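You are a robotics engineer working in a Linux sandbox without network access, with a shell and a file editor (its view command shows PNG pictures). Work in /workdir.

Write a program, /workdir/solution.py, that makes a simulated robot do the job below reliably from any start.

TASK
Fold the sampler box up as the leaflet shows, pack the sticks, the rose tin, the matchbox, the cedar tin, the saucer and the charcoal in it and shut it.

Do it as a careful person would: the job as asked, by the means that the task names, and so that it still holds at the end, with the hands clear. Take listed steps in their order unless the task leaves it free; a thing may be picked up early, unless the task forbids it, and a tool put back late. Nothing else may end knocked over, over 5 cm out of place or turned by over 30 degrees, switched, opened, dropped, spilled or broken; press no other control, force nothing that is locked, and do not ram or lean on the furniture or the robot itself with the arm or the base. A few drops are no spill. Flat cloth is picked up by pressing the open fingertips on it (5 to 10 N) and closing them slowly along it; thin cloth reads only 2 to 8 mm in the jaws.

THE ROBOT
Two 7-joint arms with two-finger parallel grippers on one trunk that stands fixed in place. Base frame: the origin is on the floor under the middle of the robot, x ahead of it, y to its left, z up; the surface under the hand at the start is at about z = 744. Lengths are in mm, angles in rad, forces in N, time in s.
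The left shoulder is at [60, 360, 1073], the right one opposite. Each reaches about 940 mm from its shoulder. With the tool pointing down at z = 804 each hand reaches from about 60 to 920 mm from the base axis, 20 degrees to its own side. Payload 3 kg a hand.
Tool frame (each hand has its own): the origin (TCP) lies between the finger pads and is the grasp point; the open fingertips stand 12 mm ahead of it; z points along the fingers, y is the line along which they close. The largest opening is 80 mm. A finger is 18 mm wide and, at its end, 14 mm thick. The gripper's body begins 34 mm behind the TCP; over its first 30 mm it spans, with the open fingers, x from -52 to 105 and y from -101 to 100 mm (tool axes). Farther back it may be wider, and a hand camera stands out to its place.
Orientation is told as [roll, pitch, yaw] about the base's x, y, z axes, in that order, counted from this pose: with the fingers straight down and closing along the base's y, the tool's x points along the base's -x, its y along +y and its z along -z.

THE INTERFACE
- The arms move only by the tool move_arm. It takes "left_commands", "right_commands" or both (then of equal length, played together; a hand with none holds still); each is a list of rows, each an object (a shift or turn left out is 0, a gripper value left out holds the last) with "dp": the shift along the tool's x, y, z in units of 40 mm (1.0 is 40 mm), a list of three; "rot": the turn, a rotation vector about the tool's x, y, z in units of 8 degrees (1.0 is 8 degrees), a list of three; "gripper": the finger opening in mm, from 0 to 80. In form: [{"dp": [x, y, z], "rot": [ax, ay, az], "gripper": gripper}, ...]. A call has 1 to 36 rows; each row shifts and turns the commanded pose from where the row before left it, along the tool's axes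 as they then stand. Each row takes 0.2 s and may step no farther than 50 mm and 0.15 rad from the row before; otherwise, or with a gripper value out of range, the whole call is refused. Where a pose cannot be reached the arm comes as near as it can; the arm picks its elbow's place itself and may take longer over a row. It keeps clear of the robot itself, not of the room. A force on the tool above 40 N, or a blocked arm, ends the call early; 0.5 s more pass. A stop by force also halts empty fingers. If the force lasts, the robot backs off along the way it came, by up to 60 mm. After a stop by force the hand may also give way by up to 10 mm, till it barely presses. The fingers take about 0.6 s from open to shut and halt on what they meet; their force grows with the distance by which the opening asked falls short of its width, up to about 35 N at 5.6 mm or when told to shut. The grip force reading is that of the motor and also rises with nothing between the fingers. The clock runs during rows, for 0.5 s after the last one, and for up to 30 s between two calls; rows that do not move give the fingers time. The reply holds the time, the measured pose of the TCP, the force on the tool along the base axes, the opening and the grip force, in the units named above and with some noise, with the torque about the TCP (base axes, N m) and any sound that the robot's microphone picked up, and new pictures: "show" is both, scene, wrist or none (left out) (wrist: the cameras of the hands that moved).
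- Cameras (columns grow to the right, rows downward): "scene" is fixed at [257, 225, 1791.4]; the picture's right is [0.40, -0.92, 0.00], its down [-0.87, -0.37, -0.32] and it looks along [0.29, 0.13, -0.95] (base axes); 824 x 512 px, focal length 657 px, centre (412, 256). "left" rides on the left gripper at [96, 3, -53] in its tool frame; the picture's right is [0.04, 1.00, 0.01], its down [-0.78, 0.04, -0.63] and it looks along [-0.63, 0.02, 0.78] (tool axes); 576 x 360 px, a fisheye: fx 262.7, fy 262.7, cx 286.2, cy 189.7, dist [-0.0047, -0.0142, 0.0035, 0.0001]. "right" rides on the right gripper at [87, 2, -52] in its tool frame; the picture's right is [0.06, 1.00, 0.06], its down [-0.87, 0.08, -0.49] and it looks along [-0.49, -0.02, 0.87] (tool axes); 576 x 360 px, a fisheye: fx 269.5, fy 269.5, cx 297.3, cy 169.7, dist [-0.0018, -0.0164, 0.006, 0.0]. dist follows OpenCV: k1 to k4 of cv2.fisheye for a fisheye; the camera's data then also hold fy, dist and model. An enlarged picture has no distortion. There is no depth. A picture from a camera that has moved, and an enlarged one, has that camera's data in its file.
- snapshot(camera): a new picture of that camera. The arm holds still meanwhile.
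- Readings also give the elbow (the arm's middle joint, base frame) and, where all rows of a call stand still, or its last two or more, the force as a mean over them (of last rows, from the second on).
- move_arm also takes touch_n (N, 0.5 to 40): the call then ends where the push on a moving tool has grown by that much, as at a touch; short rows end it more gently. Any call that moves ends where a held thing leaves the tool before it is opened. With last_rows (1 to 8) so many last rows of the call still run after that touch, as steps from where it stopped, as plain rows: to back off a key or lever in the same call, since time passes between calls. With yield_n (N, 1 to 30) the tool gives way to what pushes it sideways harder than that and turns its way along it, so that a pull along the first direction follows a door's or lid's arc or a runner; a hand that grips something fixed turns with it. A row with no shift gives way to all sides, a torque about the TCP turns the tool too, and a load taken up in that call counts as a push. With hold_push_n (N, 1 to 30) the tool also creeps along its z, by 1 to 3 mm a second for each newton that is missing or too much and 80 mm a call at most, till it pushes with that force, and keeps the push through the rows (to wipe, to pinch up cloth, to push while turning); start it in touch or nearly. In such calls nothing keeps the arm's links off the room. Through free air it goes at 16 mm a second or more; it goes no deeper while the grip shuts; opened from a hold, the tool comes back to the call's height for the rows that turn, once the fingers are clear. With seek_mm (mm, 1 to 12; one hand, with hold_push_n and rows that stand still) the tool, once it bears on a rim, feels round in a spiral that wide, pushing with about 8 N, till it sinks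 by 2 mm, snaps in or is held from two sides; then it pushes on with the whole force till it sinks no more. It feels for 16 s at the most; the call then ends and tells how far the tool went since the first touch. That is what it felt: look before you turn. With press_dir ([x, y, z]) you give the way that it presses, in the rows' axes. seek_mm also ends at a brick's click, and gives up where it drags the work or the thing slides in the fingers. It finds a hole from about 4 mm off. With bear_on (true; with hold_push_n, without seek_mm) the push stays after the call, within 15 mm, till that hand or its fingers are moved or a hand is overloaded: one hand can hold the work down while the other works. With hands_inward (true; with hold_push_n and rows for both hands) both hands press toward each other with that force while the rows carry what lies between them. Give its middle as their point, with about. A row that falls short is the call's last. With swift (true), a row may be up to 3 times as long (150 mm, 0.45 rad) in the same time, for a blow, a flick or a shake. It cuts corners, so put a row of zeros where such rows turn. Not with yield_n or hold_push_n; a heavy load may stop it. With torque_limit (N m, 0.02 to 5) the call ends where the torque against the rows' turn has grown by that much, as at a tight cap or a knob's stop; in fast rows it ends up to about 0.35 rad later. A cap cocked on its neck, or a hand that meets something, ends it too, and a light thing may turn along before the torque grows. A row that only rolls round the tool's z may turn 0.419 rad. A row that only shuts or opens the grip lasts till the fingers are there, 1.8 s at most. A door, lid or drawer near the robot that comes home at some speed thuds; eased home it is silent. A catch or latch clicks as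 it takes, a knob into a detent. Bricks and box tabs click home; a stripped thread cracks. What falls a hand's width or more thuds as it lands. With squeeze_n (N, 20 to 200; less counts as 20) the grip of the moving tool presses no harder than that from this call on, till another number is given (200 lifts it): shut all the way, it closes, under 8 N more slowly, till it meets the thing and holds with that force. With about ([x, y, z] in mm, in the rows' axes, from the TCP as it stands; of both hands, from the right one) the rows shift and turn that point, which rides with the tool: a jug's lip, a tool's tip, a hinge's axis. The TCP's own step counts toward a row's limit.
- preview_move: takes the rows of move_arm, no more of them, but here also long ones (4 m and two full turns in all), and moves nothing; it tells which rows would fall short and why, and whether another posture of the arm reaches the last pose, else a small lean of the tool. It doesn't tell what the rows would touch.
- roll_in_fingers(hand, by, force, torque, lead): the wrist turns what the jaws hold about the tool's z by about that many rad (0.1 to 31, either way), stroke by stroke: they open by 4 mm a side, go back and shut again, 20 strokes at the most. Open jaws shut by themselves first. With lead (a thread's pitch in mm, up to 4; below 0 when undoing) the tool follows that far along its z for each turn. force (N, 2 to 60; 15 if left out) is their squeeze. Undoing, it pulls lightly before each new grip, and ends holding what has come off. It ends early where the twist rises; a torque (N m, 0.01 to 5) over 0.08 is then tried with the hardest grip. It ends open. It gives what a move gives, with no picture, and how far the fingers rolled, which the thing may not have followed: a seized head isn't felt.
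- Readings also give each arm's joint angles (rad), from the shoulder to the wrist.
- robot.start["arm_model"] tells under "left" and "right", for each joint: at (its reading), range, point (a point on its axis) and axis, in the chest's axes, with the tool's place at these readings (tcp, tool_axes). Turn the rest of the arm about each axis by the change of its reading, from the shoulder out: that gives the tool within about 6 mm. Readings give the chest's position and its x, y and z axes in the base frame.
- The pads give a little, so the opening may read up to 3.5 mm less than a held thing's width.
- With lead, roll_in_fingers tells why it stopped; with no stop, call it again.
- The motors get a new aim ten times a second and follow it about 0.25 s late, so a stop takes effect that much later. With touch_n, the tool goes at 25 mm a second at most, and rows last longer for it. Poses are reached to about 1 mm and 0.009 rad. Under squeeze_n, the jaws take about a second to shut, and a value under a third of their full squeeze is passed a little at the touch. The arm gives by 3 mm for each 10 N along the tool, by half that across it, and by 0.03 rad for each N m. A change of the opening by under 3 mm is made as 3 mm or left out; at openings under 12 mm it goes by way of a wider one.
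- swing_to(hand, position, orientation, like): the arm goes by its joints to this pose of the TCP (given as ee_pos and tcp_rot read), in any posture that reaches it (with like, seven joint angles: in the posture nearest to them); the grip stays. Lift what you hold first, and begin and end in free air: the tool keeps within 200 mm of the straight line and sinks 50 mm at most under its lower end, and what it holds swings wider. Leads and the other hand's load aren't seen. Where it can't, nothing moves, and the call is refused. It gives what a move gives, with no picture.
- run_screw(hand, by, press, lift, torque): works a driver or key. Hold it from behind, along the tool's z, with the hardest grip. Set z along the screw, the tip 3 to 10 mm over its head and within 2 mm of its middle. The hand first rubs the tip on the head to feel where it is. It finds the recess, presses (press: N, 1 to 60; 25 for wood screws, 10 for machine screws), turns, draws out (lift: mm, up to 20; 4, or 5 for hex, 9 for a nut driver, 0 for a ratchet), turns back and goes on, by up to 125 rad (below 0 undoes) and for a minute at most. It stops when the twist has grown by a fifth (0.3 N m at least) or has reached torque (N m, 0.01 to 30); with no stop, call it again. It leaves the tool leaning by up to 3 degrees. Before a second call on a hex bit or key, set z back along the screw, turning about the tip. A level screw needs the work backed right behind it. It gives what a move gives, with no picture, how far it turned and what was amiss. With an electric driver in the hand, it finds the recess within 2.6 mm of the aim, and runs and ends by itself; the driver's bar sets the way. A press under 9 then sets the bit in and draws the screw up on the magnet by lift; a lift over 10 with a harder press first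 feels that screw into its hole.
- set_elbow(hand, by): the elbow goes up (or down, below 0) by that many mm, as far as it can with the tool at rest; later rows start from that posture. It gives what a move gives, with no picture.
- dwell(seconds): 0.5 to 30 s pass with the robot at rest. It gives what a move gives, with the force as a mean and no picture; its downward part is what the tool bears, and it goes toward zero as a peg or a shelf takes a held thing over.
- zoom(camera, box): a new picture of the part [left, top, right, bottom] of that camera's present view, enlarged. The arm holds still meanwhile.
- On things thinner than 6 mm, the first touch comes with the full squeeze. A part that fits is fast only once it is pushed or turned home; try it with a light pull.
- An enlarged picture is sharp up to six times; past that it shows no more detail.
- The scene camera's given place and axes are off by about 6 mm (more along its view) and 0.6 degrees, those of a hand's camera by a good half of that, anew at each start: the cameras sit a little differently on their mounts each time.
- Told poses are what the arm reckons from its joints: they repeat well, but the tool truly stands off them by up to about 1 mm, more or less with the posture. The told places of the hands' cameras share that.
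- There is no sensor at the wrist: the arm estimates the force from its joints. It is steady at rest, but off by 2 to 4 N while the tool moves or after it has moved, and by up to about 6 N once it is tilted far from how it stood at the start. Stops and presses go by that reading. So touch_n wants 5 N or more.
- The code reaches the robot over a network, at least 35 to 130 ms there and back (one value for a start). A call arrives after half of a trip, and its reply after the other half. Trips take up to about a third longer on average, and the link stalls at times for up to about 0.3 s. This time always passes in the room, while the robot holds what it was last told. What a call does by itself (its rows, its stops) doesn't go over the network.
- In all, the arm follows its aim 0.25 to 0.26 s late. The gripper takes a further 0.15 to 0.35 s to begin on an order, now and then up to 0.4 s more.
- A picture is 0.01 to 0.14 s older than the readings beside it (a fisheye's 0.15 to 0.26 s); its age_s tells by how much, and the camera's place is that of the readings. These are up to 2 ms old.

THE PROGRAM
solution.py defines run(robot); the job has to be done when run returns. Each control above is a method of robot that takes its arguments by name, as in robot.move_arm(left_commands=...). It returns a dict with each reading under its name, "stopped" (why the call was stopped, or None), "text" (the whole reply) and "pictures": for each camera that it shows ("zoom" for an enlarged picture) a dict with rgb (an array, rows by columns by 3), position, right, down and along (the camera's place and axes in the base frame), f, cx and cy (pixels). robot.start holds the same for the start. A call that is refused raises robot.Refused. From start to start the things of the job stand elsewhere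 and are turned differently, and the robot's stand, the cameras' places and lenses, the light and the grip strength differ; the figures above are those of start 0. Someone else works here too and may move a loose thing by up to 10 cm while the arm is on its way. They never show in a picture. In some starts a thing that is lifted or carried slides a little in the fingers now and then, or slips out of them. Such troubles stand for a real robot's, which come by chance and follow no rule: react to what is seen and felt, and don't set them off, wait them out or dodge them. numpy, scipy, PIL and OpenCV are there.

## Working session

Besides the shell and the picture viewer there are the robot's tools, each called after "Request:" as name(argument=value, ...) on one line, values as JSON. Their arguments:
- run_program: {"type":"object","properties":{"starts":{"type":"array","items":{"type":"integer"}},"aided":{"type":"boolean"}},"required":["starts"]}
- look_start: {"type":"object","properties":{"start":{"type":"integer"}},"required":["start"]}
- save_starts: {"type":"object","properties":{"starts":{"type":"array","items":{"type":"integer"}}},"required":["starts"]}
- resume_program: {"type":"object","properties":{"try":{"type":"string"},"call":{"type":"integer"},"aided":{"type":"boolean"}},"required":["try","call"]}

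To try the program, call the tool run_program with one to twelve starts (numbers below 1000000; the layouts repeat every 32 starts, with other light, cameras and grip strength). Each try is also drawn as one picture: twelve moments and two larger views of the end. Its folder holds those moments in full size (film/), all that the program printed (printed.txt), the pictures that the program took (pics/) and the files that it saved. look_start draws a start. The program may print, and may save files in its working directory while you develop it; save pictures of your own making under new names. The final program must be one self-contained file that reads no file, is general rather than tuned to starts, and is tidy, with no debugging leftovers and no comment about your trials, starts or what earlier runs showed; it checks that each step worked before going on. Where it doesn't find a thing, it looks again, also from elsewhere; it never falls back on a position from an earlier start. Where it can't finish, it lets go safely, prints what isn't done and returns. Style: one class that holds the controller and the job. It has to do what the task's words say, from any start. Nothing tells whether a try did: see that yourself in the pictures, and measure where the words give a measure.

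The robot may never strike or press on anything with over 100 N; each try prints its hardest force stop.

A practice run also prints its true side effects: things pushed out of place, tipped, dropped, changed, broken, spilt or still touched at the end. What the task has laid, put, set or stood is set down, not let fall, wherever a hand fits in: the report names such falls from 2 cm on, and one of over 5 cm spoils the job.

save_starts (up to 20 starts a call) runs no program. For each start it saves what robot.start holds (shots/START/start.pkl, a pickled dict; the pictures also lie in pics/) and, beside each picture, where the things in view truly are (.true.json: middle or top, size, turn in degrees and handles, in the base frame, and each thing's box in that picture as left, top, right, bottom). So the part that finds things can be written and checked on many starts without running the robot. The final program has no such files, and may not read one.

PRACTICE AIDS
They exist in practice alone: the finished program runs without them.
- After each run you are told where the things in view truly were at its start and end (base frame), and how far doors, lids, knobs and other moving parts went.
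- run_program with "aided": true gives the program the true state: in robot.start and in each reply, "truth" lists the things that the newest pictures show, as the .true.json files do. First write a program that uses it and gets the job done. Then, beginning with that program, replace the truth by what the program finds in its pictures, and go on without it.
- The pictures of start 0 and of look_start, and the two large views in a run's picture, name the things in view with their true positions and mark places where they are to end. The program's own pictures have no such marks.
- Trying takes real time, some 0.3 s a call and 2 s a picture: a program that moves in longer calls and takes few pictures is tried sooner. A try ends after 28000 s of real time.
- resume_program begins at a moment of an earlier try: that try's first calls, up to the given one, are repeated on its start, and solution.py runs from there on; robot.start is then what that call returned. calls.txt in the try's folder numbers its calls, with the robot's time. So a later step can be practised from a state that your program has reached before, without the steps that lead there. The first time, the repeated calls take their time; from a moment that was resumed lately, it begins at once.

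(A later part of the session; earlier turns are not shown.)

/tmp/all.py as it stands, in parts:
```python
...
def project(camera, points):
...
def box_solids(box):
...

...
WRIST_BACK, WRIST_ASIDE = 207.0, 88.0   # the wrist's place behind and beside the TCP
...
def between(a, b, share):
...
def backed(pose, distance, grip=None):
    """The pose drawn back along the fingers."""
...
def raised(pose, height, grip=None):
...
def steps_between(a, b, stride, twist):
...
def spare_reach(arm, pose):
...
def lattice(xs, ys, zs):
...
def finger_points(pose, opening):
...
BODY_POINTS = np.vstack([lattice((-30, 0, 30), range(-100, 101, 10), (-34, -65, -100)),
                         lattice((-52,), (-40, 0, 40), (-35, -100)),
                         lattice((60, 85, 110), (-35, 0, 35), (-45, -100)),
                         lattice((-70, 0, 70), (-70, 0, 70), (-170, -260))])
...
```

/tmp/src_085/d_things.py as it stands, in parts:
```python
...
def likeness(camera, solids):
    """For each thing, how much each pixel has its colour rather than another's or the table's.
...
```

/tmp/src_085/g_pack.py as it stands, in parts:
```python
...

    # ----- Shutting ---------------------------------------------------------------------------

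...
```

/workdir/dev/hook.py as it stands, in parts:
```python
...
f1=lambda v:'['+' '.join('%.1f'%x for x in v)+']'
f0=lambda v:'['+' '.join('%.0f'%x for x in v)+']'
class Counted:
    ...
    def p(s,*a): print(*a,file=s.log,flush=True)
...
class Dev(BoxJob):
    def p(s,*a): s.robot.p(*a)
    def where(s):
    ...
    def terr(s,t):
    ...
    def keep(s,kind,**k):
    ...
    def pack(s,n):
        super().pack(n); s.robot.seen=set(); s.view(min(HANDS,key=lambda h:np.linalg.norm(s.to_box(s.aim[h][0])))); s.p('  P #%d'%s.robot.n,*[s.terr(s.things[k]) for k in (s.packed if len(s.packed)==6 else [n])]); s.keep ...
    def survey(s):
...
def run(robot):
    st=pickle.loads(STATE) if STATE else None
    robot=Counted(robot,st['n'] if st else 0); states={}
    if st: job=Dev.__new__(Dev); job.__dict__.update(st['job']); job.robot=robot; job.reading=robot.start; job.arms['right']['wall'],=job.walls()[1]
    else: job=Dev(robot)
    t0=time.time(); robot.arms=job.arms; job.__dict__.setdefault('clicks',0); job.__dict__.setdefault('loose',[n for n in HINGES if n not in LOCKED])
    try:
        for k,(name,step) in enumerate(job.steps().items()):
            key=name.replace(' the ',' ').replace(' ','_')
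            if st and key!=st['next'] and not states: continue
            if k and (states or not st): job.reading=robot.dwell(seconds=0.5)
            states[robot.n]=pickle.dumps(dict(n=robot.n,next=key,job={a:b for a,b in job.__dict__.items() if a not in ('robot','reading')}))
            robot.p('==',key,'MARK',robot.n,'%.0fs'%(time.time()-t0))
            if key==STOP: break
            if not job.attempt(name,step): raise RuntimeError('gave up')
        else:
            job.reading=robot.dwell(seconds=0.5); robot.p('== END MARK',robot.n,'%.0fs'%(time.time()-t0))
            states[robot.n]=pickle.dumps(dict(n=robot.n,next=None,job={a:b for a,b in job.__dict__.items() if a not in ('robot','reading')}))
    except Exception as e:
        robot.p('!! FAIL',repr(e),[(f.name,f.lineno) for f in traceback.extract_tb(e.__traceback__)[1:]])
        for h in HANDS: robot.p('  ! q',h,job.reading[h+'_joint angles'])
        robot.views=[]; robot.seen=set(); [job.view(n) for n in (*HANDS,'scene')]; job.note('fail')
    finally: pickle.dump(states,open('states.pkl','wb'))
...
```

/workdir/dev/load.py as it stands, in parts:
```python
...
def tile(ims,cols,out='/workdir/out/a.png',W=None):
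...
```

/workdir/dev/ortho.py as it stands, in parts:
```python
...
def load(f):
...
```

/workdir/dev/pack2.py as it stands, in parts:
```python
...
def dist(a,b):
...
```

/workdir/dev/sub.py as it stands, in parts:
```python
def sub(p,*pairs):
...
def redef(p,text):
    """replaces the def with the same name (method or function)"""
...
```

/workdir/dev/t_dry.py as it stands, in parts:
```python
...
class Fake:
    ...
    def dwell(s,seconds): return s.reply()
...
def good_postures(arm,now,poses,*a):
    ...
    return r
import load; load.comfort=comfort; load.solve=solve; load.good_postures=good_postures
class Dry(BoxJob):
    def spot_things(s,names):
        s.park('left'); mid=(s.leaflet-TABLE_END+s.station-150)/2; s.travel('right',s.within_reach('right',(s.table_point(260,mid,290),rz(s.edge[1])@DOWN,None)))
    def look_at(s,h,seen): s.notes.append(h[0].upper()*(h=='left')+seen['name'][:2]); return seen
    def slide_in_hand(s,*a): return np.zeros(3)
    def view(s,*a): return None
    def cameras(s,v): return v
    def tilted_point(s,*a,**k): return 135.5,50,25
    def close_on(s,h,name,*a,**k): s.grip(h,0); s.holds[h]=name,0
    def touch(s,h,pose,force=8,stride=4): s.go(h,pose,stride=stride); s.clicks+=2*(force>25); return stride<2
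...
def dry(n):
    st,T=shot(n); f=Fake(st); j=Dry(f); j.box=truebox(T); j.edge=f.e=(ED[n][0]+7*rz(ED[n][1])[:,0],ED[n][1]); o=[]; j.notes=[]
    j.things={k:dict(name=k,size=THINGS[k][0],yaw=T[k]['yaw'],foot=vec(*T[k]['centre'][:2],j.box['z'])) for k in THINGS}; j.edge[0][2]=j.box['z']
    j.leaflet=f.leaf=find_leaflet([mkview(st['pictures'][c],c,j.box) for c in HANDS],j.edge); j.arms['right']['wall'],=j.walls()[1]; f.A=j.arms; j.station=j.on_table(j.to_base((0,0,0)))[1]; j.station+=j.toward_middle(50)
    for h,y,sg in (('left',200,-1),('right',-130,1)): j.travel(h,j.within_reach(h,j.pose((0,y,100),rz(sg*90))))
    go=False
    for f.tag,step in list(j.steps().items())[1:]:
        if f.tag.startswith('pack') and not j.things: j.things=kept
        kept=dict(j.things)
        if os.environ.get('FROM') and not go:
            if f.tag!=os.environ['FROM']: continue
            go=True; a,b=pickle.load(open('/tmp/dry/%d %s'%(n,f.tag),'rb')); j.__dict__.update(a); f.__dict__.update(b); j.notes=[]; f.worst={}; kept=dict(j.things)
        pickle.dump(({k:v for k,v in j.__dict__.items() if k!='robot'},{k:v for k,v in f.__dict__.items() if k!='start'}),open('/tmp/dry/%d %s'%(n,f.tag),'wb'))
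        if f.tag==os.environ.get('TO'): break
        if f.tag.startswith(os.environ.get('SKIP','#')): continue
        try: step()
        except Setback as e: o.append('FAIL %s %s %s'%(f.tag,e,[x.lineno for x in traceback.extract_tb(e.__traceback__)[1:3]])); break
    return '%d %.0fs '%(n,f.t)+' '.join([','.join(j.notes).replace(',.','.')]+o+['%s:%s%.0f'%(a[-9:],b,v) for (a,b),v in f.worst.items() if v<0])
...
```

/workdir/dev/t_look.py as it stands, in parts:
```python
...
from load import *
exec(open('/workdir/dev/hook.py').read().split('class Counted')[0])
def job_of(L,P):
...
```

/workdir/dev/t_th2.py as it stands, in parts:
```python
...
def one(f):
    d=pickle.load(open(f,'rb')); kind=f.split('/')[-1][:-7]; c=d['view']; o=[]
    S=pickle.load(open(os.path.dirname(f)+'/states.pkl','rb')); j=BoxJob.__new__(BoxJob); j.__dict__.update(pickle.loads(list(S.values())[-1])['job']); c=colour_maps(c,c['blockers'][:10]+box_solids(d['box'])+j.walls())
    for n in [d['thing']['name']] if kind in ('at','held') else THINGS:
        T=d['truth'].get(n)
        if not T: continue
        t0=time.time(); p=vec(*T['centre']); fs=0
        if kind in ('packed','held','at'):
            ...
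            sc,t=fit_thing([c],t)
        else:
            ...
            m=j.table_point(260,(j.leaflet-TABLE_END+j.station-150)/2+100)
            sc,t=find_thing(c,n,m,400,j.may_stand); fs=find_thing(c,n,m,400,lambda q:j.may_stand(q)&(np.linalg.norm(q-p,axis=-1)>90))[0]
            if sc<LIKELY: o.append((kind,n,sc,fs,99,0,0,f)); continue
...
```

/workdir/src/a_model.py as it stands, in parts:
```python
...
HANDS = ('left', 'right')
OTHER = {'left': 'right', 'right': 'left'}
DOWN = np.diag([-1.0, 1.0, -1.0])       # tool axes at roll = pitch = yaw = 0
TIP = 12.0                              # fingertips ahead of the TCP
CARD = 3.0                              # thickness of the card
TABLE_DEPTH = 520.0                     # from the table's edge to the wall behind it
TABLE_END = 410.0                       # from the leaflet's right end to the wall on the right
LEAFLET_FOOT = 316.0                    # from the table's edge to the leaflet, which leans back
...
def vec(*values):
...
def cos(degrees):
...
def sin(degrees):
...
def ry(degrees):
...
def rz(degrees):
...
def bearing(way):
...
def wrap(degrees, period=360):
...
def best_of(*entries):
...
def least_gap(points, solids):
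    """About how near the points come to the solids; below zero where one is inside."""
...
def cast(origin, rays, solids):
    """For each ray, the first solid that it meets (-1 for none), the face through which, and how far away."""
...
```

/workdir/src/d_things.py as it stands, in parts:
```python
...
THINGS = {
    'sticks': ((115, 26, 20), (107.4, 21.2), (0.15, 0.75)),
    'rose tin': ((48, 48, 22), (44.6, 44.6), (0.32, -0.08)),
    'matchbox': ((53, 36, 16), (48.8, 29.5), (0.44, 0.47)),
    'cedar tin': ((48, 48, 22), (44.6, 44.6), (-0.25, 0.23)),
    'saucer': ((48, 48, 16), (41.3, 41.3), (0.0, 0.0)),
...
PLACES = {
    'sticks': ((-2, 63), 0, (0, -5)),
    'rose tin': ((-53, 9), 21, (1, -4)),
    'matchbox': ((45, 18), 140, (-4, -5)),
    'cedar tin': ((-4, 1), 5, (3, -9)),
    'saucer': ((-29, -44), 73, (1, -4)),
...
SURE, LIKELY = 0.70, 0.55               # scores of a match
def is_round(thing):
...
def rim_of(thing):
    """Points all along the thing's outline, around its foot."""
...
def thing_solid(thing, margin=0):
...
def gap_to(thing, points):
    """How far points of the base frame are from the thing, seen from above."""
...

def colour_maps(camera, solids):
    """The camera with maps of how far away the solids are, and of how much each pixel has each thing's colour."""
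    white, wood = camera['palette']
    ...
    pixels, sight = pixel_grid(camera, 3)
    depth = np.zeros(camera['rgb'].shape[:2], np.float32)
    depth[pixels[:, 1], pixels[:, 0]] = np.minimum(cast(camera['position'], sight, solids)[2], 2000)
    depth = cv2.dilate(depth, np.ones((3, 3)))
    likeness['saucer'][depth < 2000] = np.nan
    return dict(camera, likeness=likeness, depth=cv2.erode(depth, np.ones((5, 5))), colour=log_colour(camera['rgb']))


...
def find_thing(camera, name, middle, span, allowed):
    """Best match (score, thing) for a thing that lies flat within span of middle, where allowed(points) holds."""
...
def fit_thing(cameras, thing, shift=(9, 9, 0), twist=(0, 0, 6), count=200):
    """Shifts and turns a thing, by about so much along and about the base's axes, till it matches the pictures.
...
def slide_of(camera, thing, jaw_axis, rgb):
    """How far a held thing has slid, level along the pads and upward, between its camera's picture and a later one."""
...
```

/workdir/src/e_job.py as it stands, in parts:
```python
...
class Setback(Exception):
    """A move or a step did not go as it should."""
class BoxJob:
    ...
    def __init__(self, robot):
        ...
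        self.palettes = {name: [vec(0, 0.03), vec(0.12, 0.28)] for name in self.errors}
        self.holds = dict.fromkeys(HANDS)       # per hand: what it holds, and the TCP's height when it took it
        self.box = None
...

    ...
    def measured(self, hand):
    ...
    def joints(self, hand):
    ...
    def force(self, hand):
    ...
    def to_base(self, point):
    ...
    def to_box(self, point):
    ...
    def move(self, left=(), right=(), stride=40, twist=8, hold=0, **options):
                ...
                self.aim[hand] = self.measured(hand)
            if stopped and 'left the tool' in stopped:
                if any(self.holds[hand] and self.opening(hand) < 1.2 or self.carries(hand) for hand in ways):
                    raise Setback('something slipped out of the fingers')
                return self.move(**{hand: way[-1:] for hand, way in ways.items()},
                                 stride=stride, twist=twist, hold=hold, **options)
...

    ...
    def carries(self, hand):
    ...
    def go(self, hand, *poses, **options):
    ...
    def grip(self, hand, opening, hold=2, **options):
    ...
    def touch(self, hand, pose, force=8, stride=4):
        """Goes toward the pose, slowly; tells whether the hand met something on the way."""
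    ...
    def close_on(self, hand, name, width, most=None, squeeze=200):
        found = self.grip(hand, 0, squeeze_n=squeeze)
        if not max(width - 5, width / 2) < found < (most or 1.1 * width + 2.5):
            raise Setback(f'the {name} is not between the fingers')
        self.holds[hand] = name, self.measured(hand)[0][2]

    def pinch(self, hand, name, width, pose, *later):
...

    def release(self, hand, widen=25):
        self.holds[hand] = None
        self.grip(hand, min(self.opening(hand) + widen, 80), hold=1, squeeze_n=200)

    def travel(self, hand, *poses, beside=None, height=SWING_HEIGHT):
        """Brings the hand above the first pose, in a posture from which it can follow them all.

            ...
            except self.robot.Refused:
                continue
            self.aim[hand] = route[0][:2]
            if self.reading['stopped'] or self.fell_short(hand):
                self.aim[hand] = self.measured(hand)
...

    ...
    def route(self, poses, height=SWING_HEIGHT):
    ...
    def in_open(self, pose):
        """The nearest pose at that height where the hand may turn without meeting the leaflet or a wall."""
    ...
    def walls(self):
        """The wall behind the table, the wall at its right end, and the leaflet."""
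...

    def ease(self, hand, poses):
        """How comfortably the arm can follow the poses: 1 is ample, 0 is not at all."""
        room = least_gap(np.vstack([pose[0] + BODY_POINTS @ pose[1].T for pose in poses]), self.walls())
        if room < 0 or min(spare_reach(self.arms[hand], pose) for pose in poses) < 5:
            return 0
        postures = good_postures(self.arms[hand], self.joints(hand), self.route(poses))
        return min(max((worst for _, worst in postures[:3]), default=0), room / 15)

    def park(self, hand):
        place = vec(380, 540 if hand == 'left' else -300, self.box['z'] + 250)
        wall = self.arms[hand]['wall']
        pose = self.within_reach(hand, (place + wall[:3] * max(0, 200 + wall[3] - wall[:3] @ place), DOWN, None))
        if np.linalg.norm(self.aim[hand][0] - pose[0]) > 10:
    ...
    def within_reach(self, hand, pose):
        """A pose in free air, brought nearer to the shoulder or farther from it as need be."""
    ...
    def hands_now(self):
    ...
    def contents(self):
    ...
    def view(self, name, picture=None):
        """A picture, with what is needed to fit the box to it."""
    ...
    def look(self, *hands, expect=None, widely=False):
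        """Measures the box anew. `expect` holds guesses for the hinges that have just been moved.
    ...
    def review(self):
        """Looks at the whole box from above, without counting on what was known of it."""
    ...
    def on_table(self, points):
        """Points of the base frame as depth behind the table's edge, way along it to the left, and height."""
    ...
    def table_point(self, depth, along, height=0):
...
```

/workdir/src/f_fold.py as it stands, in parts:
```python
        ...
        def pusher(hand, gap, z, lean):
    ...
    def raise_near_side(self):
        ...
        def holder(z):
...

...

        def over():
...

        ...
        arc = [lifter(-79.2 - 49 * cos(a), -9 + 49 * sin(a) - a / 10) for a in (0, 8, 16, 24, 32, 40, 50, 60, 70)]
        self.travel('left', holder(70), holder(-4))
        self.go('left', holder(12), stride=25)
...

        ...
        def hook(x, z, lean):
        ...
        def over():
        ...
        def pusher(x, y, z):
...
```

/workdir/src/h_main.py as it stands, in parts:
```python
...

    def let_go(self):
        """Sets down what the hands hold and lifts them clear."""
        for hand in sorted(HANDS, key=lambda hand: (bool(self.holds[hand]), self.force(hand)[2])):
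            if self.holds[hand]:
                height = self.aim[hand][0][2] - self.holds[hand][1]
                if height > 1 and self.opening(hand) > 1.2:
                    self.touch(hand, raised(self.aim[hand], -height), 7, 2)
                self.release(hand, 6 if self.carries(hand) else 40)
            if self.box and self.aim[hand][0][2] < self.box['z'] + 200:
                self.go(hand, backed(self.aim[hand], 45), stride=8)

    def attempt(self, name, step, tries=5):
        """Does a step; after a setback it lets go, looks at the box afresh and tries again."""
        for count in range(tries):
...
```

```bash
cd /workdir && dev/py <<'EOF'
from sub import *
sub('src/d_things.py',
'def colour_maps(camera, solids):\n    """The camera with maps of how far away the solids are, and of how much each pixel has each thing\'s colour."""',
'def colour_maps(camera, table_height, solids):\n    """The camera with maps of how far away table and solids are, and of how much each pixel has each thing\'s colour."""',
"""    depth = np.zeros(camera['rgb'].shape[:2], np.float32)
    depth[pixels[:, 1], pixels[:, 0]] = np.minimum(cast(camera['position'], sight, solids)[2], 2000)
    depth = cv2.dilate(depth, np.ones((3, 3)))
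    likeness['saucer'][depth < 2000] = np.nan
""","""    maps = np.zeros(camera['rgb'].shape, np.float32)
    maps[pixels[:, 1], pixels[:, 0]] = np.transpose(cast(camera['position'], sight, [vec((0, 0, 1, table_height)), *solids]))
    solid, _, depth = cv2.split(cv2.dilate(np.minimum(maps, 2000), np.ones((3, 3))))
    likeness['saucer'][solid > 0] = np.nan  # it is as white as the card, the leaflet and the hands
""")
s=open('/workdir/src/g_pack.py').read()
tail=s[s.index('    # ----- Shutting'):]
head='''

    # ----- Finding the things -----------------------------------------------------------------

    def others(self, name):
        return [thing for thing in (*self.things.values(), *self.contents()) if thing['name'] != name]

    def may_stand(self, name, points):
        depth, along, _ = np.moveaxis(self.on_table(points), -1, 0)
        return np.all([depth > 0, depth < TABLE_DEPTH - 10, along > self.leaflet - TABLE_END, along < self.station + 350,
                       (depth < LEAFLET_FOOT - 10) | (along < self.leaflet - 10),
                       *[gap_to(other, points) > 5 for other in self.others(name)]], 0)

    def thing_camera(self, hand):
        camera, = self.cameras([self.view(hand)])
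        return colour_maps(camera, self.box['z'], self.hands_now() + box_solids(self.box) + self.walls())

    def look_down(self, point, yaw):
        self.travel('right', self.within_reach('right', self.in_open((point, rz(self.edge[1] + yaw) @ DOWN))))
        self.grip('right', 80, hold=1)
        return self.thing_camera('right')

    def spot_things(self, names):
        """Looks over the table, from one place after another, till it is sure of these things."""
        middle = (self.leaflet - TABLE_END + self.station - 150) / 2
        scores = dict.fromkeys(names, LIKELY)
        self.park('left')
        for depth, along, yaw in ((260, 0, 0), (130, 30, 90), (300, 0, 150), (130, 200, 90)):
            camera = self.look_down(self.table_point(depth, middle + along, 290), yaw)
            for name in [name for name in names if scores[name] < SURE]:
                score, thing = find_thing(camera, name, self.table_point(260, middle + 100), 400, partial(self.may_stand, name))
                if score > scores[name]:
                    scores[name], self.things[name] = score, thing
            if min(scores.values()) >= SURE:
                break
        if min(scores.values()) <= LIKELY:
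            raise Setback('not seen: ' + ', '.join(name for name in names if name not in self.things))

    def find_astray(self, name):
        """Looks from three sides at where a thing left the hand; it may lie in the box, on others or aslant."""
        dropped = self.astray[name]
        self.park('left')
        cameras = [self.look_down(dropped['foot'] + vec(0, 0, 170), yaw) for yaw in (0, 80, 160)]
        del self.astray[name]
        for packed in self.contents():
            self.check_place(packed, fit_thing(cameras, packed)[1])
        guesses = [find_thing(camera, name, dropped['foot'], 130, partial(self.may_stand, name))[1] for camera in cameras]
        flat = best_of(*[fit_thing(cameras, guess, shift=(9, 9, 2)) for guess in (*guesses, dropped) if guess])
        loose = best_of(*[fit_thing(cameras, guess, (20, 20, 10), (35, 35, 40), 1000) for guess in (flat[1], dropped)])
        score, thing = best_of(flat, (loose[0] - 0.02, loose[1]))
        if score > LIKELY:
            thing['foot'][2] = max(thing['foot'][2], self.box['z'] + CARD * self.is_in_box(thing))
            self.things[name] = thing

    def is_in_box(self, thing):
        return abs(self.to_box(thing['foot'])[:2]).max() < 85

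    def check_place(self, place, thing):
        """Counts the thing as packed if it lies flat in its place in the box, and else as still to be packed."""
        name = thing['name']
        self.things.pop(name, None)
        self.packed.pop(name, None)
        if math.dist(thing['foot'], place['foot']) < 7 and not thing.get('aslant'):
            self.packed[name] = dict(thing, foot=self.to_box(thing['foot']), yaw=thing['yaw'] - self.box['yaw'])
        else:
            self.things[name] = thing

    def locate_things(self):
        for name in list(self.astray):
            self.find_astray(name)
        missing = [name for name in THINGS if name not in self.things and name not in self.packed]
        if missing:
            self.spot_things(missing)

    def look_at(self, hand, seen):
        """Measures a thing anew, from the hand above it."""
        name, camera = seen['name'], self.thing_camera(hand)
        score, thing = best_of(fit_thing([camera], seen), find_thing(camera, name, seen['foot'], 130, partial(self.may_stand, name)))
        if score < LIKELY:
            self.lose(name, seen['foot'])
            raise Setback(f'the {name} is gone from its place')
        thing['yaw'] = seen['yaw'] + (0 if is_round(thing) else wrap(thing['yaw'] - seen['yaw'], 180))
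        self.things[name] = thing
        return thing

    def lose(self, name, point):
        self.things.pop(name, None)
        self.astray[name] = dict(name=name, size=THINGS[name][0], foot=vec(*point[:2], self.box['z']), yaw=self.box['yaw'])

    # ----- Packing ----------------------------------------------------------------------------

    def obstacles(self, name):
        return self.walls() + box_solids(self.box) + [thing_solid(thing) for thing in self.others(name)]

    def grasp(self, thing, twist, lean):
        """The pose that holds the thing; `twist` is the hand's yaw against the thing's."""
        height = max(4.5 + TIP * cos(lean) + 7 * abs(sin(lean)), thing['size'][2] / 2 + 3)
        return thing['foot'] + vec(0, 0, height), rz(thing['yaw'] + twist) @ ry(lean) @ DOWN, None

    def room_for(self, pose, opening, obstacles):
        """The hand's least gap to anything, where a gap at its body counts for half."""
        body = pose[0] + BODY_POINTS @ pose[1].T
        return min(least_gap(finger_points(pose, opening), obstacles), least_gap(body, obstacles) / 2,
                   (body[:, 2].min() - self.box['z']) / 2 - 2)

    def grasps(self, thing, upright):
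        """Ways to take the thing, the best first: hand, twist, lean and opening.

        Unless the hand is to be upright and square to the thing, it may lean or take it askew.
        """
        obstacles, found = self.obstacles(thing['name']), []
        square = 'tilt' in thing or upright and not is_round(thing)
        for hand in HANDS:
            natural = bearing(thing['foot'] - self.arms[hand]['point'][0]) - 70 * self.arms[hand]['side']
            for twist in range(0, 360, 180 if square else 10):
                along, across, _ = rim_of(dict(thing, yaw=-twist)).T
                width = 2 * across[abs(along) < 10].max()
                merit = ((thing['size'][1] - width) / 2 - 12 * (twist % 90 > 0 and not is_round(thing))
                         - abs(wrap(thing['yaw'] + twist - natural)) / 40 - 14 * (hand == 'left'))
                leans = [0] if upright else sorted(range(-48, 49, 2), key=abs) * int(width < 72)
                leans = [lean for lean in leans if 8 < spare_reach(self.arms[hand], self.grasp(thing, twist, lean)) < 460]
                for lean in leans[:3] + leans[3:9:2] + leans[10::7]:
                    pose = self.grasp(thing, twist, lean)
                    strain = abs(lean) / 2 + max(20 - spare_reach(self.arms[hand], pose), 0) / 2
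                    for opening in (min(width + 24, 80), width + 8):
                        room = self.room_for(pose, opening, obstacles)
                        if room > -1:
                            found.append((merit + 2 * min(room, 6) + (opening - width) / 4 - strain, hand, twist, lean, opening))
        return [way[1:] for way in sorted(found, reverse=True)]

    def free_places(self, thing, limit):
        """Places on the table for the thing, clear of the others and to the right of `limit`, the best first."""
        points = lattice(range(50, 290, 15), np.arange(limit - 15, self.leaflet - TABLE_END + 60, -15), (0,))
        feet = self.edge[0] + points @ rz(self.edge[1]).T
        found = []
        for yaw in (thing['yaw'], thing['yaw'] + wrap(self.edge[1] - thing['yaw'], 180)):
            rim = feet[:, None] + rim_of(dict(thing, yaw=yaw))
            depth, along, _ = np.moveaxis(self.on_table(rim), -1, 0)
            gap = np.min([np.full(len(feet), 40)] + [gap_to(other, rim).min(1) for other in self.others(thing['name'])], 0)
            score = 8 * gap - np.linalg.norm(feet - thing['foot'], axis=1) / 2 + points[:, 1] - abs(points[:, 0] - 150)
            found += [(score[k], dict(thing, foot=feet[k], yaw=yaw))
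                      for k in np.flatnonzero((along.max(1) < limit) & (depth.min(1) > 25) & (gap > 12))]
        return [place for _, place in sorted(found, key=lambda entry: -entry[0])]

    def places_in_box(self, thing):
        point, yaw, aside = PLACES[thing['name']]
        return [dict(thing, foot=self.to_base((*point, CARD)), yaw=self.box['yaw'] + yaw + half,
                     aside=rz(self.box['yaw'])[:, :2] @ aside) for half in (0, 180)]

    def carry_path(self, start, goal, thing, place):
        """Low over the other things, and higher only where a wall of the box is to be crossed."""
        ends = [raised(pose, self.box['z'] + 34 - where['foot'][2]) for pose, where in ((start, thing), (goal, place))]
        corners = [ends[0], *map(self.in_open, ends), ends[1]]
        path = [ends[0]]
        for a, b in zip(corners, corners[1:]):
            count = steps_between(a, b, 24, 7.5) * (not np.allclose(a[0], b[0]) or not np.allclose(a[1], b[1]))
            path += [between(a, b, (k + 1) / count) for k in range(count)]

        def walled(pose):
            x, y, _ = self.to_box(pose[0])
            return self.box['near side'] > 20 and max(abs(x), -y) < 135 + thing['size'][0] / 2

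        return [raised(pose, 30 * walled(pose)) for pose in path]

    def reach_for(self, thing, places, upright):
        """Brings a hand above the thing, such that it can take it to one of the places."""
        def suits(place, hand, goal):
            """Whether the hand gets there and, on the table, can later take the thing up again upright."""
            arm, again = self.arms[hand], [self.grasp(place, twist, 0) for twist in (0, 180)]
            if np.linalg.norm((backed(goal, WRIST_BACK)[0] - arm['point'][0])[:2]) < 300 or spare_reach(arm, goal) < 10:
                return False
            return upright or (spare_reach(arm, again[0]) > 25 and self.room_for(goal, opening, obstacles) > 0
                               and any(self.room_for(pose, thing['size'][1] + 8, obstacles) > 4 for pose in again))

        obstacles, tries = self.obstacles(thing['name']), dict.fromkeys(HANDS, 60)
        for hand, twist, lean, opening in self.grasps(thing, upright):
            start = self.grasp(thing, twist, lean)
            turned = [dict(place, yaw=place['yaw'] - twist * (upright and is_round(thing))) for place in places if tries[hand] > 0]
            options = islice((place for place in turned if suits(place, hand, self.grasp(place, twist, lean))), 2)
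            for place in sorted(options, key=lambda place: abs(wrap(place['yaw'] - thing['yaw']))):
                goal = self.grasp(place, twist, lean)
                path = [backed(start, 90), start, *self.carry_path(start, goal, thing, place), goal]
                tries[hand] -= 1
                if min(self.room_for(pose, opening, obstacles) for pose in path[:-1]) > -1 and self.reach_ease(hand, path) > 0.15:
                    self.park(OTHER[hand])
                    if self.postures(hand, self.route(path)):
                        self.travel(hand, *path)
                        self.go(hand, backed(start, 90, opening), hold=1)
                        return hand, twist, lean, place
                    tries[hand] -= 10
        return None

    def carry(self, name, places_for, upright):
        """Takes a thing to the best of places_for(thing) and sets it down. Returns the hand, or None if neither can."""
        for _ in range(4):
            seen = self.things[name]
            plan = self.reach_for(seen, places_for(seen), upright)
            if not plan:
                return None
            hand, twist, lean, place = plan
            thing = self.look_at(hand, seen)
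            if max(math.dist(thing['foot'], seen['foot']), math.dist(thing['size'], seen['size']), abs(thing['yaw'] - seen['yaw'])) < 8:
                break
        else:
            raise Setback(f'the {name} is not where it was seen')
        start = self.grasp(thing, twist, lean)
        taken = self.take(hand, thing, start), thing, start[1][:, 1]
        aside = place.pop('aside', 0)
        position, axes, _ = self.grasp(place, twist, lean)
        path = self.carry_path(start, (position + aside, axes), thing, place)
        self.go(hand, path[0], stride=15, hold=1)
        sag = -self.slide_in_hand(hand, taken)[2]
        self.go(hand, *[raised(pose, max(sag, 0)) for pose in path], stride=26, hold=1)
        self.set_down(hand, (position - self.slide_in_hand(hand, taken), axes, None), aside)
        if not place.get('aslant'):
            del self.astray[name]
            self.things[name] = place
        return hand

    def take(self, hand, thing, pose):
        """Lowers the hand onto a thing and grips it. Returns its camera's picture of that."""
        name = thing['name']
        self.lose(name, thing['foot'])
        self.go(hand, raised(pose, thing['size'][2] / 2 + 14), stride=25)
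        if self.touch(hand, pose):
            raise Setback(f'a finger met something beside the {name}')
        self.close_on(hand, name, thing['size'][1], self.jaws[hand] - 2, squeeze=20)
        camera = self.thing_camera(hand)
        if math.dist(fit_thing([camera], thing)[1]['foot'], thing['foot']) > 7:
            raise Setback(f'the {name} is not held by its middle')
        return camera

    def set_down(self, hand, goal, aside):
        """Lowers what the hand holds beside its place, brings it over just clear of the ground and lets it down."""
        beside = goal[0] + aside, goal[1]
        self.go(hand, raised(beside, 28), stride=15)
        if self.touch(hand, raised(beside, 3), 7) and self.measured(hand)[0][2] > goal[0][2] + 8:
            raise Setback(f'the {self.holds[hand][0]} does not come down in its place')
        self.go(hand, raised(beside, 3), raised(goal, 3), stride=3)
        self.touch(hand, raised(goal, -8), 6, 1.2)
        self.release(hand, 4)
        self.go(hand, raised(self.aim[hand], 25), stride=10)
        self.go(hand, raised(self.aim[hand], 70), hold=1)

    def slide_in_hand(self, hand, taken):
        """How far the held thing has slid since it was taken."""
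        camera, thing, jaw_axis = taken
        if self.opening(hand) < thing['size'][1] - 8:
            raise Setback(f'the {thing["name"]} slipped out of the fingers')
        (along, up, _), _ = slide_of(camera, thing, jaw_axis, self.view(hand)['rgb'])
        return along * np.cross(self.aim[hand][1][:, 1], (0, 0, 1)) + vec(0, 0, up)

    def clear_space(self):
        """Sets aside the things that lie where the blank or a finger has to go."""
        limit = min(self.station - 228, *[self.on_table(self.to_base(corner))[1] - 15
                                          for x, y in ((82, -193), (135, -140)) for corner in ((x, y, 0), (-x, y, 0))])
        for name in THINGS:
            self.locate_things()
            depth, along, _ = self.on_table(self.things[name]['foot'] + rim_of(self.things[name])).T
            if (along > limit)[depth < 270].any() and not self.carry(name, partial(self.free_places, limit=limit - 8), False):
                raise Setback(f'the {name} is in the way and no hand can move it')
        self.review()

    def pack(self, last):
        """Packs the things up to this one. What can't be taken upright is first set down before the box."""
        names = list(THINGS)[:list(THINGS).index(last) + 1]
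        for _ in range(6):
            self.locate_things()
            name = next((name for name in names if name not in self.packed), None)
            if name is None:
                return
            hand = not self.things[name].get('aslant') and self.carry(name, self.places_in_box, True)
            thing = self.things[name]
            if hand:
                self.look(hand)
                score, found = fit_thing([self.thing_camera(hand)], thing)
                if score > LIKELY:
                    self.check_place(thing, found)
                else:
                    self.lose(name, thing['foot'])
            elif not self.carry(name, partial(self.free_places, limit=self.on_table(self.to_base((0, -170, 0)))[1]), False):
                if not self.is_in_box(thing):
                    raise Setback(f'no hand can bring the {name} into the box')
                self.check_place(thing, dict(thing, aslant=False))
        raise Setback(f'the {name} does not come to lie in its place')

'''
open('/workdir/src/g_pack.py','w').write(head+tail)
sub('src/e_job.py',
"""            if stopped and 'left the tool' in stopped:
                if any(self.holds[hand] and self.opening(hand) < 1.2 or self.carries(hand) for hand in ways):
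                    raise Setback('something slipped out of the fingers')
""","""            if stopped and 'left the tool' in stopped:
                if any(self.holds[hand] and self.opening(hand) < 1.2 or self.carries(hand) for hand in ways):
                    raise Setback('something slipped out of the fingers')
""",
"""        found = self.grip(hand, 0, squeeze_n=squeeze)
        if not max(width - 5, width / 2) < found < (most or 1.1 * width + 2.5):
            raise Setback(f'the {name} is not between the fingers')
        self.holds[hand] = name, self.measured(hand)[0][2]
""","""        before = self.jaws[hand]
        found = self.grip(hand, 0, squeeze_n=squeeze)
        if not max(width - 5, width / 2) < found < (most or 1.1 * width + 2.5):
            self.release(hand, before - found)
            raise Setback(f'the {name} is not between the fingers')
        self.holds[hand] = name, self.measured(hand)[0][2], found
""",
"""    def release(self, hand, widen=25):
        self.holds[hand] = None
""","""    def release(self, hand, widen=25):
        if self.carries(hand):
            self.lose(self.holds[hand][0], self.measured(hand)[0])
        self.holds[hand] = None
""",
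"# per hand: what it holds, and the TCP's height when it took it","# per hand: what it holds, and the TCP's height and the opening as it took it",
)
redef('src/e_job.py','''
    def ease(self, hand, poses):
        """How comfortably the arm can follow the poses, clear of the walls: 1 is ample, 0 is not at all."""
        room = least_gap(np.vstack([pose[0] + BODY_POINTS @ pose[1].T for pose in poses]), self.walls())
        return min(self.reach_ease(hand, poses), room / 15) if room > 0 else 0

    def reach_ease(self, hand, poses):
        if min(spare_reach(self.arms[hand], pose) for pose in poses) < 5:
            return 0
        postures = good_postures(self.arms[hand], self.joints(hand), self.route(poses))
        return max((worst for _, worst in postures[:3]), default=0)
''')
redef('src/h_main.py','''
    def let_go(self):
        """Sets down what the hands hold and lifts them clear."""
        self.reading = self.robot.dwell(seconds=1)
        for hand in sorted(HANDS, key=lambda hand: (bool(self.holds[hand]), self.force(hand)[2])):
            if self.holds[hand]:
                _, height, width = self.holds[hand]
                if self.aim[hand][0][2] > height + 1 and self.opening(hand) > max(1.2, width - 8):
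                    self.touch(hand, raised(self.aim[hand], height - self.aim[hand][0][2]), 7, 2)
                self.release(hand, 6 if self.carries(hand) else 40)
            if self.box and self.aim[hand][0][2] < self.box['z'] + 200:
                self.go(hand, backed(self.aim[hand], 45), stride=8)
''')
sub('dev/hook.py',
"""super().pack(n); s.robot.seen=set(); s.view(min(HANDS,key=lambda h:np.linalg.norm(s.to_box(s.aim[h][0])))); s.p('  P #%d'%s.robot.n,*[s.terr(s.things[k]) for k in (s.packed if len(s.packed)==6 else [n])]); s.keep('packed',things=s.things)""",
"""super().pack(n); C={t['name']:t for t in s.contents()}; s.p('  P #%d'%s.robot.n,f1(s.packed[n]['foot'][:2]-PLACES[n][0]),*[s.terr(C[k]) for k in (s.packed if len(s.packed)==6 else [n])]); s.keep('packed',things=C)
    def find_astray(s,n):
        s.robot.seen=set(); s.robot.views=[]; d=s.astray[n]; t0=time.time()
        try: super().find_astray(n)
        finally:
            t=s.things.get(n); s.p('  F #%d'%s.robot.n,n,'%.0fs'%(time.time()-t0),*([s.terr(t),f0(s.to_box(t['foot'])),f0(t['size']),t.get('aslant')] if t else ['not found']))
            pickle.dump(dict(views=[{a:x for a,x in c.items() if a not in ('materials','brightness')} for c in s.cameras(s.robot.views)],job={a:b for a,b in s.__dict__.items() if a not in ('robot','reading')},dropped=d,truth={a:s.robot.truth[a] for a in s.robot.seen}),open('astray%03d.pkl'%s.robot.n,'wb')); s.robot.views=[]""",
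"job.__dict__.setdefault('clicks',0);","job.__dict__.setdefault('clicks',0); job.__dict__.setdefault('leeway',0); job.__dict__.setdefault('astray',{})\n    if isinstance(job.packed,list): L=job.packed; job.packed={}; [job.check_place(job.things[n],job.things[n]) for n in L]\n   ")
sub('dev/t_dry.py',"    def slide_in_hand(s,*a): return np.zeros(3)\n","    def slide_in_hand(s,*a): return np.zeros(3)\n    def thing_camera(s,*a): return None\n",
"import load; load.comfort=comfort;","fit_thing=lambda c,t,**k:(1,t)\nimport load; load.fit_thing=fit_thing; load.comfort=comfort;",
"s.holds[h]=name,0","s.holds[h]=name,0,0",
"s.travel('right',s.within_reach('right',(s.table_point(260,mid,290),rz(s.edge[1])@DOWN,None)))","[s.look_down(s.table_point(d,mid+a,290),y) for d,a,y in ((260, 0, 0), (130, 30, 90), (300, 0, 150), (130, 200, 90))[:int(os.environ.get('NV',1))]]; s.things.update({k:s.kept[k] for k in names})",
"        if f.tag.startswith('pack') and not j.things: j.things=kept\n        kept=dict(j.things)\n","        if j.things: j.kept=dict(j.things)\n",
"; f.worst={}; kept=dict(j.things)","; f.worst={}")
sub('dev/t_th2.py',"colour_maps(c,c['blockers']","colour_maps(c,d['box']['z'],c['blockers']","j.__dict__.update(pickle.loads(list(S.values())[-1])['job']);","j.__dict__.update(pickle.loads(list(S.values())[-1])['job']); j.packed={}; j.things={};",
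"400,j.may_stand);","400,partial(j.may_stand,n));","j.may_stand(q)","j.may_stand(n,q)","continue\n        o.append((kind,n,sc,fs,np","continue\n            j.things[n]=t\n        o.append((kind,n,sc,fs,np")
EOF
cd dev && time K=spot OMP_NUM_THREADS=1 python3 t_th2.py '082*' '081*' | grep -v start5/ | head -40; time NV=4 OMP_NUM_THREADS=1 python3 t_dry.py | cut -c1-220
```

```text
spot sti 36 score 0.69/0.84 false 0.63 err 1.1/2.4/2.8 yaw 2.2 t 1.47
spot ros 36 score 0.67/0.79 false 0.50 err 0.9/2.0/2.5 yaw 0.0 t 0.54
spot mat 31 score 0.72/0.79 false 0.60 err 1.8/2.5/4.1 yaw 2.1 t 0.70
spot ced 38 score 0.56/0.78 false 0.51 err 1.4/2.4/3.1 yaw 0.0 t 0.48
spot sau 35 score 0.77/0.81 false 0.68 err 1.2/3.0/3.4 yaw 0.0 t 0.68
spot cha 36 score 0.78/0.87 false 0.58 err 1.4/2.4/2.9 yaw 3.8 t 0.84
spot matchbox 0.00 0.00 99.0 082_start4/spot033.pkl
spot matchbox 0.56 0.56 381.2 082_start4/spot331.pkl
0 609s ro,sa,95.,75.,145,95,145,120,95/-24,120.,Lst,ro,Lma,Lma,Lce,sa,Lch  the flap:jumpl-7
1 568s ch,95..........,st,ro,ma,ce,ce,sa,ch cedar tin:limr-1
2 572s ce,95.......,200..,st,ro,ma,ce,sa,ch,ch  far side:elbow-1
3 603s 95,145,95,145.,95..,170..,st,ro,ma,ce,ce,sa,sa,ch,ch near side:platr-6
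4 614s sa,ch,95..........,st,ro,ro,ma,ce,ce,sa,ch
5 591s ce,95..........,st,ro,ro,ma,ma,ce,sa,ch  rose tin:limr-8
6 532s 95..,75....,120..,st,ro,ma,ce,sa,ch
7 615s st,sa,ch,95.......,120..,st,ro,ma,ma,ce,sa,ch  far side:elbow-1
8 571s ro,ce,95.......,120..,st,ro,ma,ce,sa,ch
9 547s ma,95..........,st,ro,ma,ce,sa,ch
10 561s 95,145,95.....,170..,st,ro,ma,ma,ce,sa,sa,ch near side:clear-7 near side:limr-1
11 619s st,ce,95..........,st,ro,ro,ma,ce,sa,sa,ch
12 572s ro,95..........,st,ro,ma,ce,sa,ch,ch near side:clear-5
13 528s 95...,120,95..,170..,st,ro,ma,ce,sa,ch
14 570s ch,95..........,st,ro,ma,ce,ce,sa,ch  far side:elbow-1
15 568s sa,ch,95.......,145..,st,ro,ma,ce,sa,ch
16 572s ch,75.......,120..,st,ro,ma,ma,ce,sa,ch back ears:liml-6
17 550s st,95.......,145..,st,ro,ma,ce,sa,ch  far side:elbow-1 t the lid:liml-1
18 554s ma,95...,170,95,170,120,170>,170.,st,ro,ma,ce,sa,ch near wing:elbow-1
19 552s ma,95,120,95........,st,ro,ma,ce,sa,ch
20 569s ma,ce,95.......,120..,st,ro,ma,ce,sa,ch
21 551s 95..........,st,ro,ma,ce,sa,ch,ch  far side:elbow-1
22 55s Lch FAIL raise the near side the right arm has no posture for the next move [1319, 1061] :wall-8
23 575s ma,95.......,200..,st,ro,ma,ce,ce,sa,ch  far side:elbow-2
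24 593s ma,sa,95.......,145..,st,ro,ma,ce,sa,ch,ch near side:leafr-5
25 532s 95,120,95.,170,95,145,120,200..,st,ro,ma,ce,sa,ch ront ears:elbow-1
26 592s ce,ch,95,120,95,120,170,95,145,120,200..,st,st,ro,ma,ce,sa,ch
27 549s ro,95.......,120..,st,ro,ma,ce,sa,ch
28 551s sa,95...,120,95..,170..,st,ro,ma,ce,sa,ch
29 548s ma,95..........,st,ro,ma,ce,sa,ch
30 554s 95.......,200,170,95,st,ro,ma,ma,ce,sa,ch  far side:elbow-1 ront ears:elbow-1  matchbox:elbow-1
31 549s 95..........,st,ro,ma,ce,ce,sa,ch
real	1m38.479s
user	2m59.294s
sys	0m1.988s

real	3m29.137s
user	6m47.214s
sys	0m0.578s
```

```bash
cd /workdir/dev && V=1 TO='raise the far side' OMP_NUM_THREADS=1 python3 t_dry.py 22 | tail -3 | cut -c1-250; cd ..; dev/py <<'EOF'
from load import *
ims=[]
for f in ('082_start4/spot033','082_start4/spot331'):
    d=pickle.load(open('/workdir/runs/%s.pkl'%f,'rb')); c=d['view']; im=c['rgb'].copy(); T=d['truth']['matchbox']; print(T['centre'])
    p=project(c,vec(*T['centre'])[None])[0]; cv2.circle(im,tuple(np.int32(p).tolist()),25,(0,255,0),1); ims.append(im)
tile(ims,2)
EOF
```

```text
   lim,sv,clear,wall,ez,miss [0.722, 0.137, -10.63, 247.839, 105.844, -0.0] at 13 of 17 [ 1.5  0.9 -0.4  1.8  0.5  0.2 -1.5] [202, 202, 195, 161, 156, 124, 90, 157]
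22 55s Lch FAIL raise the near side the right arm has no posture for the next move [1319, 1061] :wall-8
[805.0, -341.0, 753.0]
[805.0, -341.0, 753.0]
```

View /workdir/out/a.png

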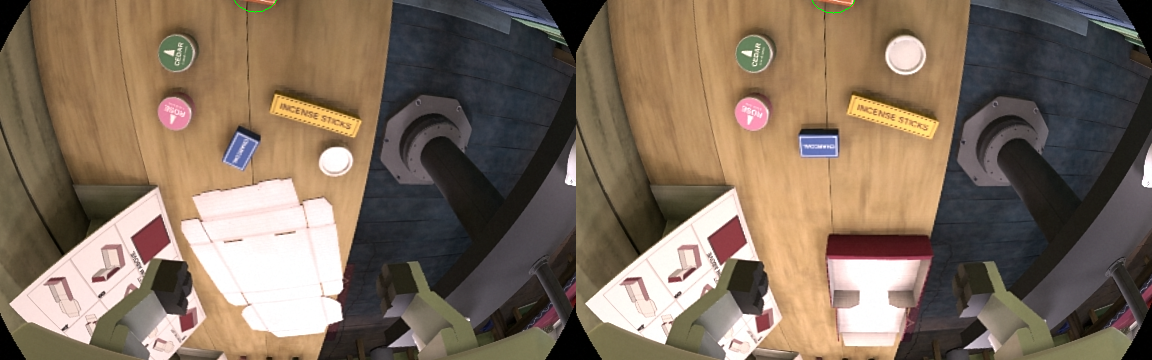

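```bash
cd /workdir; dev/py <<'EOF'
from sub import *
sub('src/f_fold.py',
"""            for hand in HANDS:
                self.travel(hand, pusher(hand, 5, 60, lean[hand]), pusher(hand, 5, 0, lean[hand]), pusher(hand, -70, 0, lean[hand]))
""","""            strokes = {hand: [pusher(hand, gap, z, lean[hand]) for gap, z in ((5, 60), (5, 0), (-70, 0))] for hand in HANDS}
            self.travel('left', *strokes['left'], beside=strokes['right'][-1])
            self.travel('right', *strokes['right'])
""")
EOF
cd dev; V=1 TO='raise the far side' OMP_NUM_THREADS=1 python3 t_dry.py 22 0 | tail -3 | cut -c1-250; cd ..; grep -n -A12 'raise_near' runs/082_start22/log.txt | cut -c1-200 | head -30
```

```text
22 55s Lch FAIL raise the near side the right arm has no posture for the next move [1320, 1061] :wall-8
   lim,sv,clear,wall,ez,miss [0.722, 0.137, -10.63, 247.839, 105.844, -0.0] at 13 of 17 [ 1.5  0.9 -0.4  1.8  0.5  0.2 -1.5] [202, 202, 195, 161, 156, 124, 90, 157]
0 95s ro,sa
47:== raise_near_side MARK 60 85s
48-    m #61 travel l[90 319 128] F[0 1 2] w79.6 [-1.4 -0.1 0.6 2.8 0.2 0.4 -0.2] [113 378 1395]
49-    m #62 travel r[95 -167 131] F[-2 -0 1] w80.0 [0.7 1.2 0.2 1.0 -0.6 0.2 -2.7] [301 -146 1126]
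50-    m #63 draw_to_edge:16 l[91 319 16] F[-2 1 0] w0.0 r[95 -168 21] F[-2 -1 0] w0.0 c328
51-    m #64 draw_to_edge:16 l[90 319 2] F[1 1 2] w0.0 r[95 -166 6] F[-2 1 1] w0.0 c333
52-    m #65 draw_to_edge:16 l[85 319 2] F[1 4 1] w0.0 r[90 -167 7] F[0 0 0] w0.0 c336
53-    m #66 draw_to_edge:18 l[85 319 1] F[-1 1 1] w0.0 r[91 -167 8] F[1 -0 5] w0.0 c328
54-    m #67 draw_to_edge:19 l[89 318 111] F[0 1 1] w0.0 r[94 -167 116] F[-0 -0 1] w0.0 c266
55-  L #69 draw_to_edge:20 0.91 mv[1 -0 0] err[-0.7 -0.8 0.3] y0.2
56:    m #70 raise_near_sid:15 l[88 319 128] F[0 2 1] w0.0 c268
57-    m #71 travel l[45 68 129] F[-0 2 2] w0.0 [-2.0 0.6 1.5 2.7 -0.9 0.5 -0.5] [58 564 1328]
58:    m #72 raise_near_sid:16 l[45 68 12] F[-0 1 1] w70.2 c209
59:    m #73 raise_near_sid:17 r[93 -167 131] F[-3 0 -1] w0.0 c213
60-    m #74 travel r[-114 -91 129] F[1 -0 -0] w0.0 [0.2 0.7 0.9 1.9 -1.2 0.6 -0.5] [296 -254 1272]
61:    m #75 raise_near_sid:18 r[-114 -19 20] F[-0 -1 0] w60.1 c140
62:    m #76 raise_near_sid:19 l[45 68 6] F[-0 7 39] w70.2 r[-114 -19 1] F[0 -1 1] w60.1 c147
63:    m #77 raise_near_sid:20 l[45 68 6] F[2 4 39] w70.2 r[-70 -19 41] F[-8 -0 2] w60.5 c121
64:  L #79 raise_near_sid:21 0.92 mv[0 -1 0] err[0.6 0.7 0.3] y0.2 NS=69
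65:    m #80 raise_near_sid:23 l[45 69 6] F[1 2 38] w70.2 r[-33 -20 39] F[-5 -1 2] w60.5 c116
66:  L #82 raise_near_sid:24 0.95 mv[0 -0 0] err[0.9 0.4 0.3] y-0.2 NS=133
67:    m #83 raise_near_sid:26 l[45 69 6] F[1 3 38] w70.2 r[-97 -20 27] F[1 -0 1] w60.1 c139
68:    m #84 raise_near_sid:27 l[45 69 6] F[1 3 38] w70.2 r[-97 -20 27] F[0 -0 1] w2.7 c139
69:    m #85 raise_near_sid:28 l[60 199 130] F[-0 2 -0] w70.2 c202
70-== raise_far_side MARK 86 128s
71-    m #87 raise_far_side:15 r[-95 -20 28] F[2 -1 2] w2.7 c228
72-  L #89 raise_far_side:16 0.85 mv[-0 0 -0] err[1.3 -0.2 0.3] y0.8 NS=70
73-    m #90 travel l[104 50 129] F[-2 2 -0] w70.2 [-1.5 1.1 1.4 2.2 -1.0 1.2 -0.5] [159 645 1198]
74-    m #91 raise_far_side:18 r[-97 -23 48] F[-0 -0 -0] w2.7 c203
75-!! SETBACK the blank slid in the fingers [('raise_far_side', 1279)]
76-  L #96 setback  err[1.3 -0.2 19.3] y-0.2 TILT6 NS=70(64)
```

```bash
cd /workdir; dev/py <<'EOF'
from sub import *
sub('src/f_fold.py',
"""            strokes = {hand: [pusher(hand, gap, z, lean[hand]) for gap, z in ((5, 60), (5, 0), (-70, 0))] for hand in HANDS}
            self.travel('left', *strokes['left'], beside=strokes['right'][-1])
            self.travel('right', *strokes['right'])
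""","""            for hand in HANDS:
                self.travel(hand, *[pusher(hand, gap, z, lean[hand]) for gap, z in ((5, 60), (5, 0), (-70, 0))])
""","self.travel('left', holder(70), holder(-4))","self.travel('left', holder(70), holder(-4), beside=over()[-1])")
EOF
cd dev; V=1 TO='raise the far side' OMP_NUM_THREADS=1 python3 t_dry.py 22 10 12 | tail -4 | cut -c1-250
```

```text
22 73s Lch :wall-8
10 34s 
12 71s ro near side:clear-2
```

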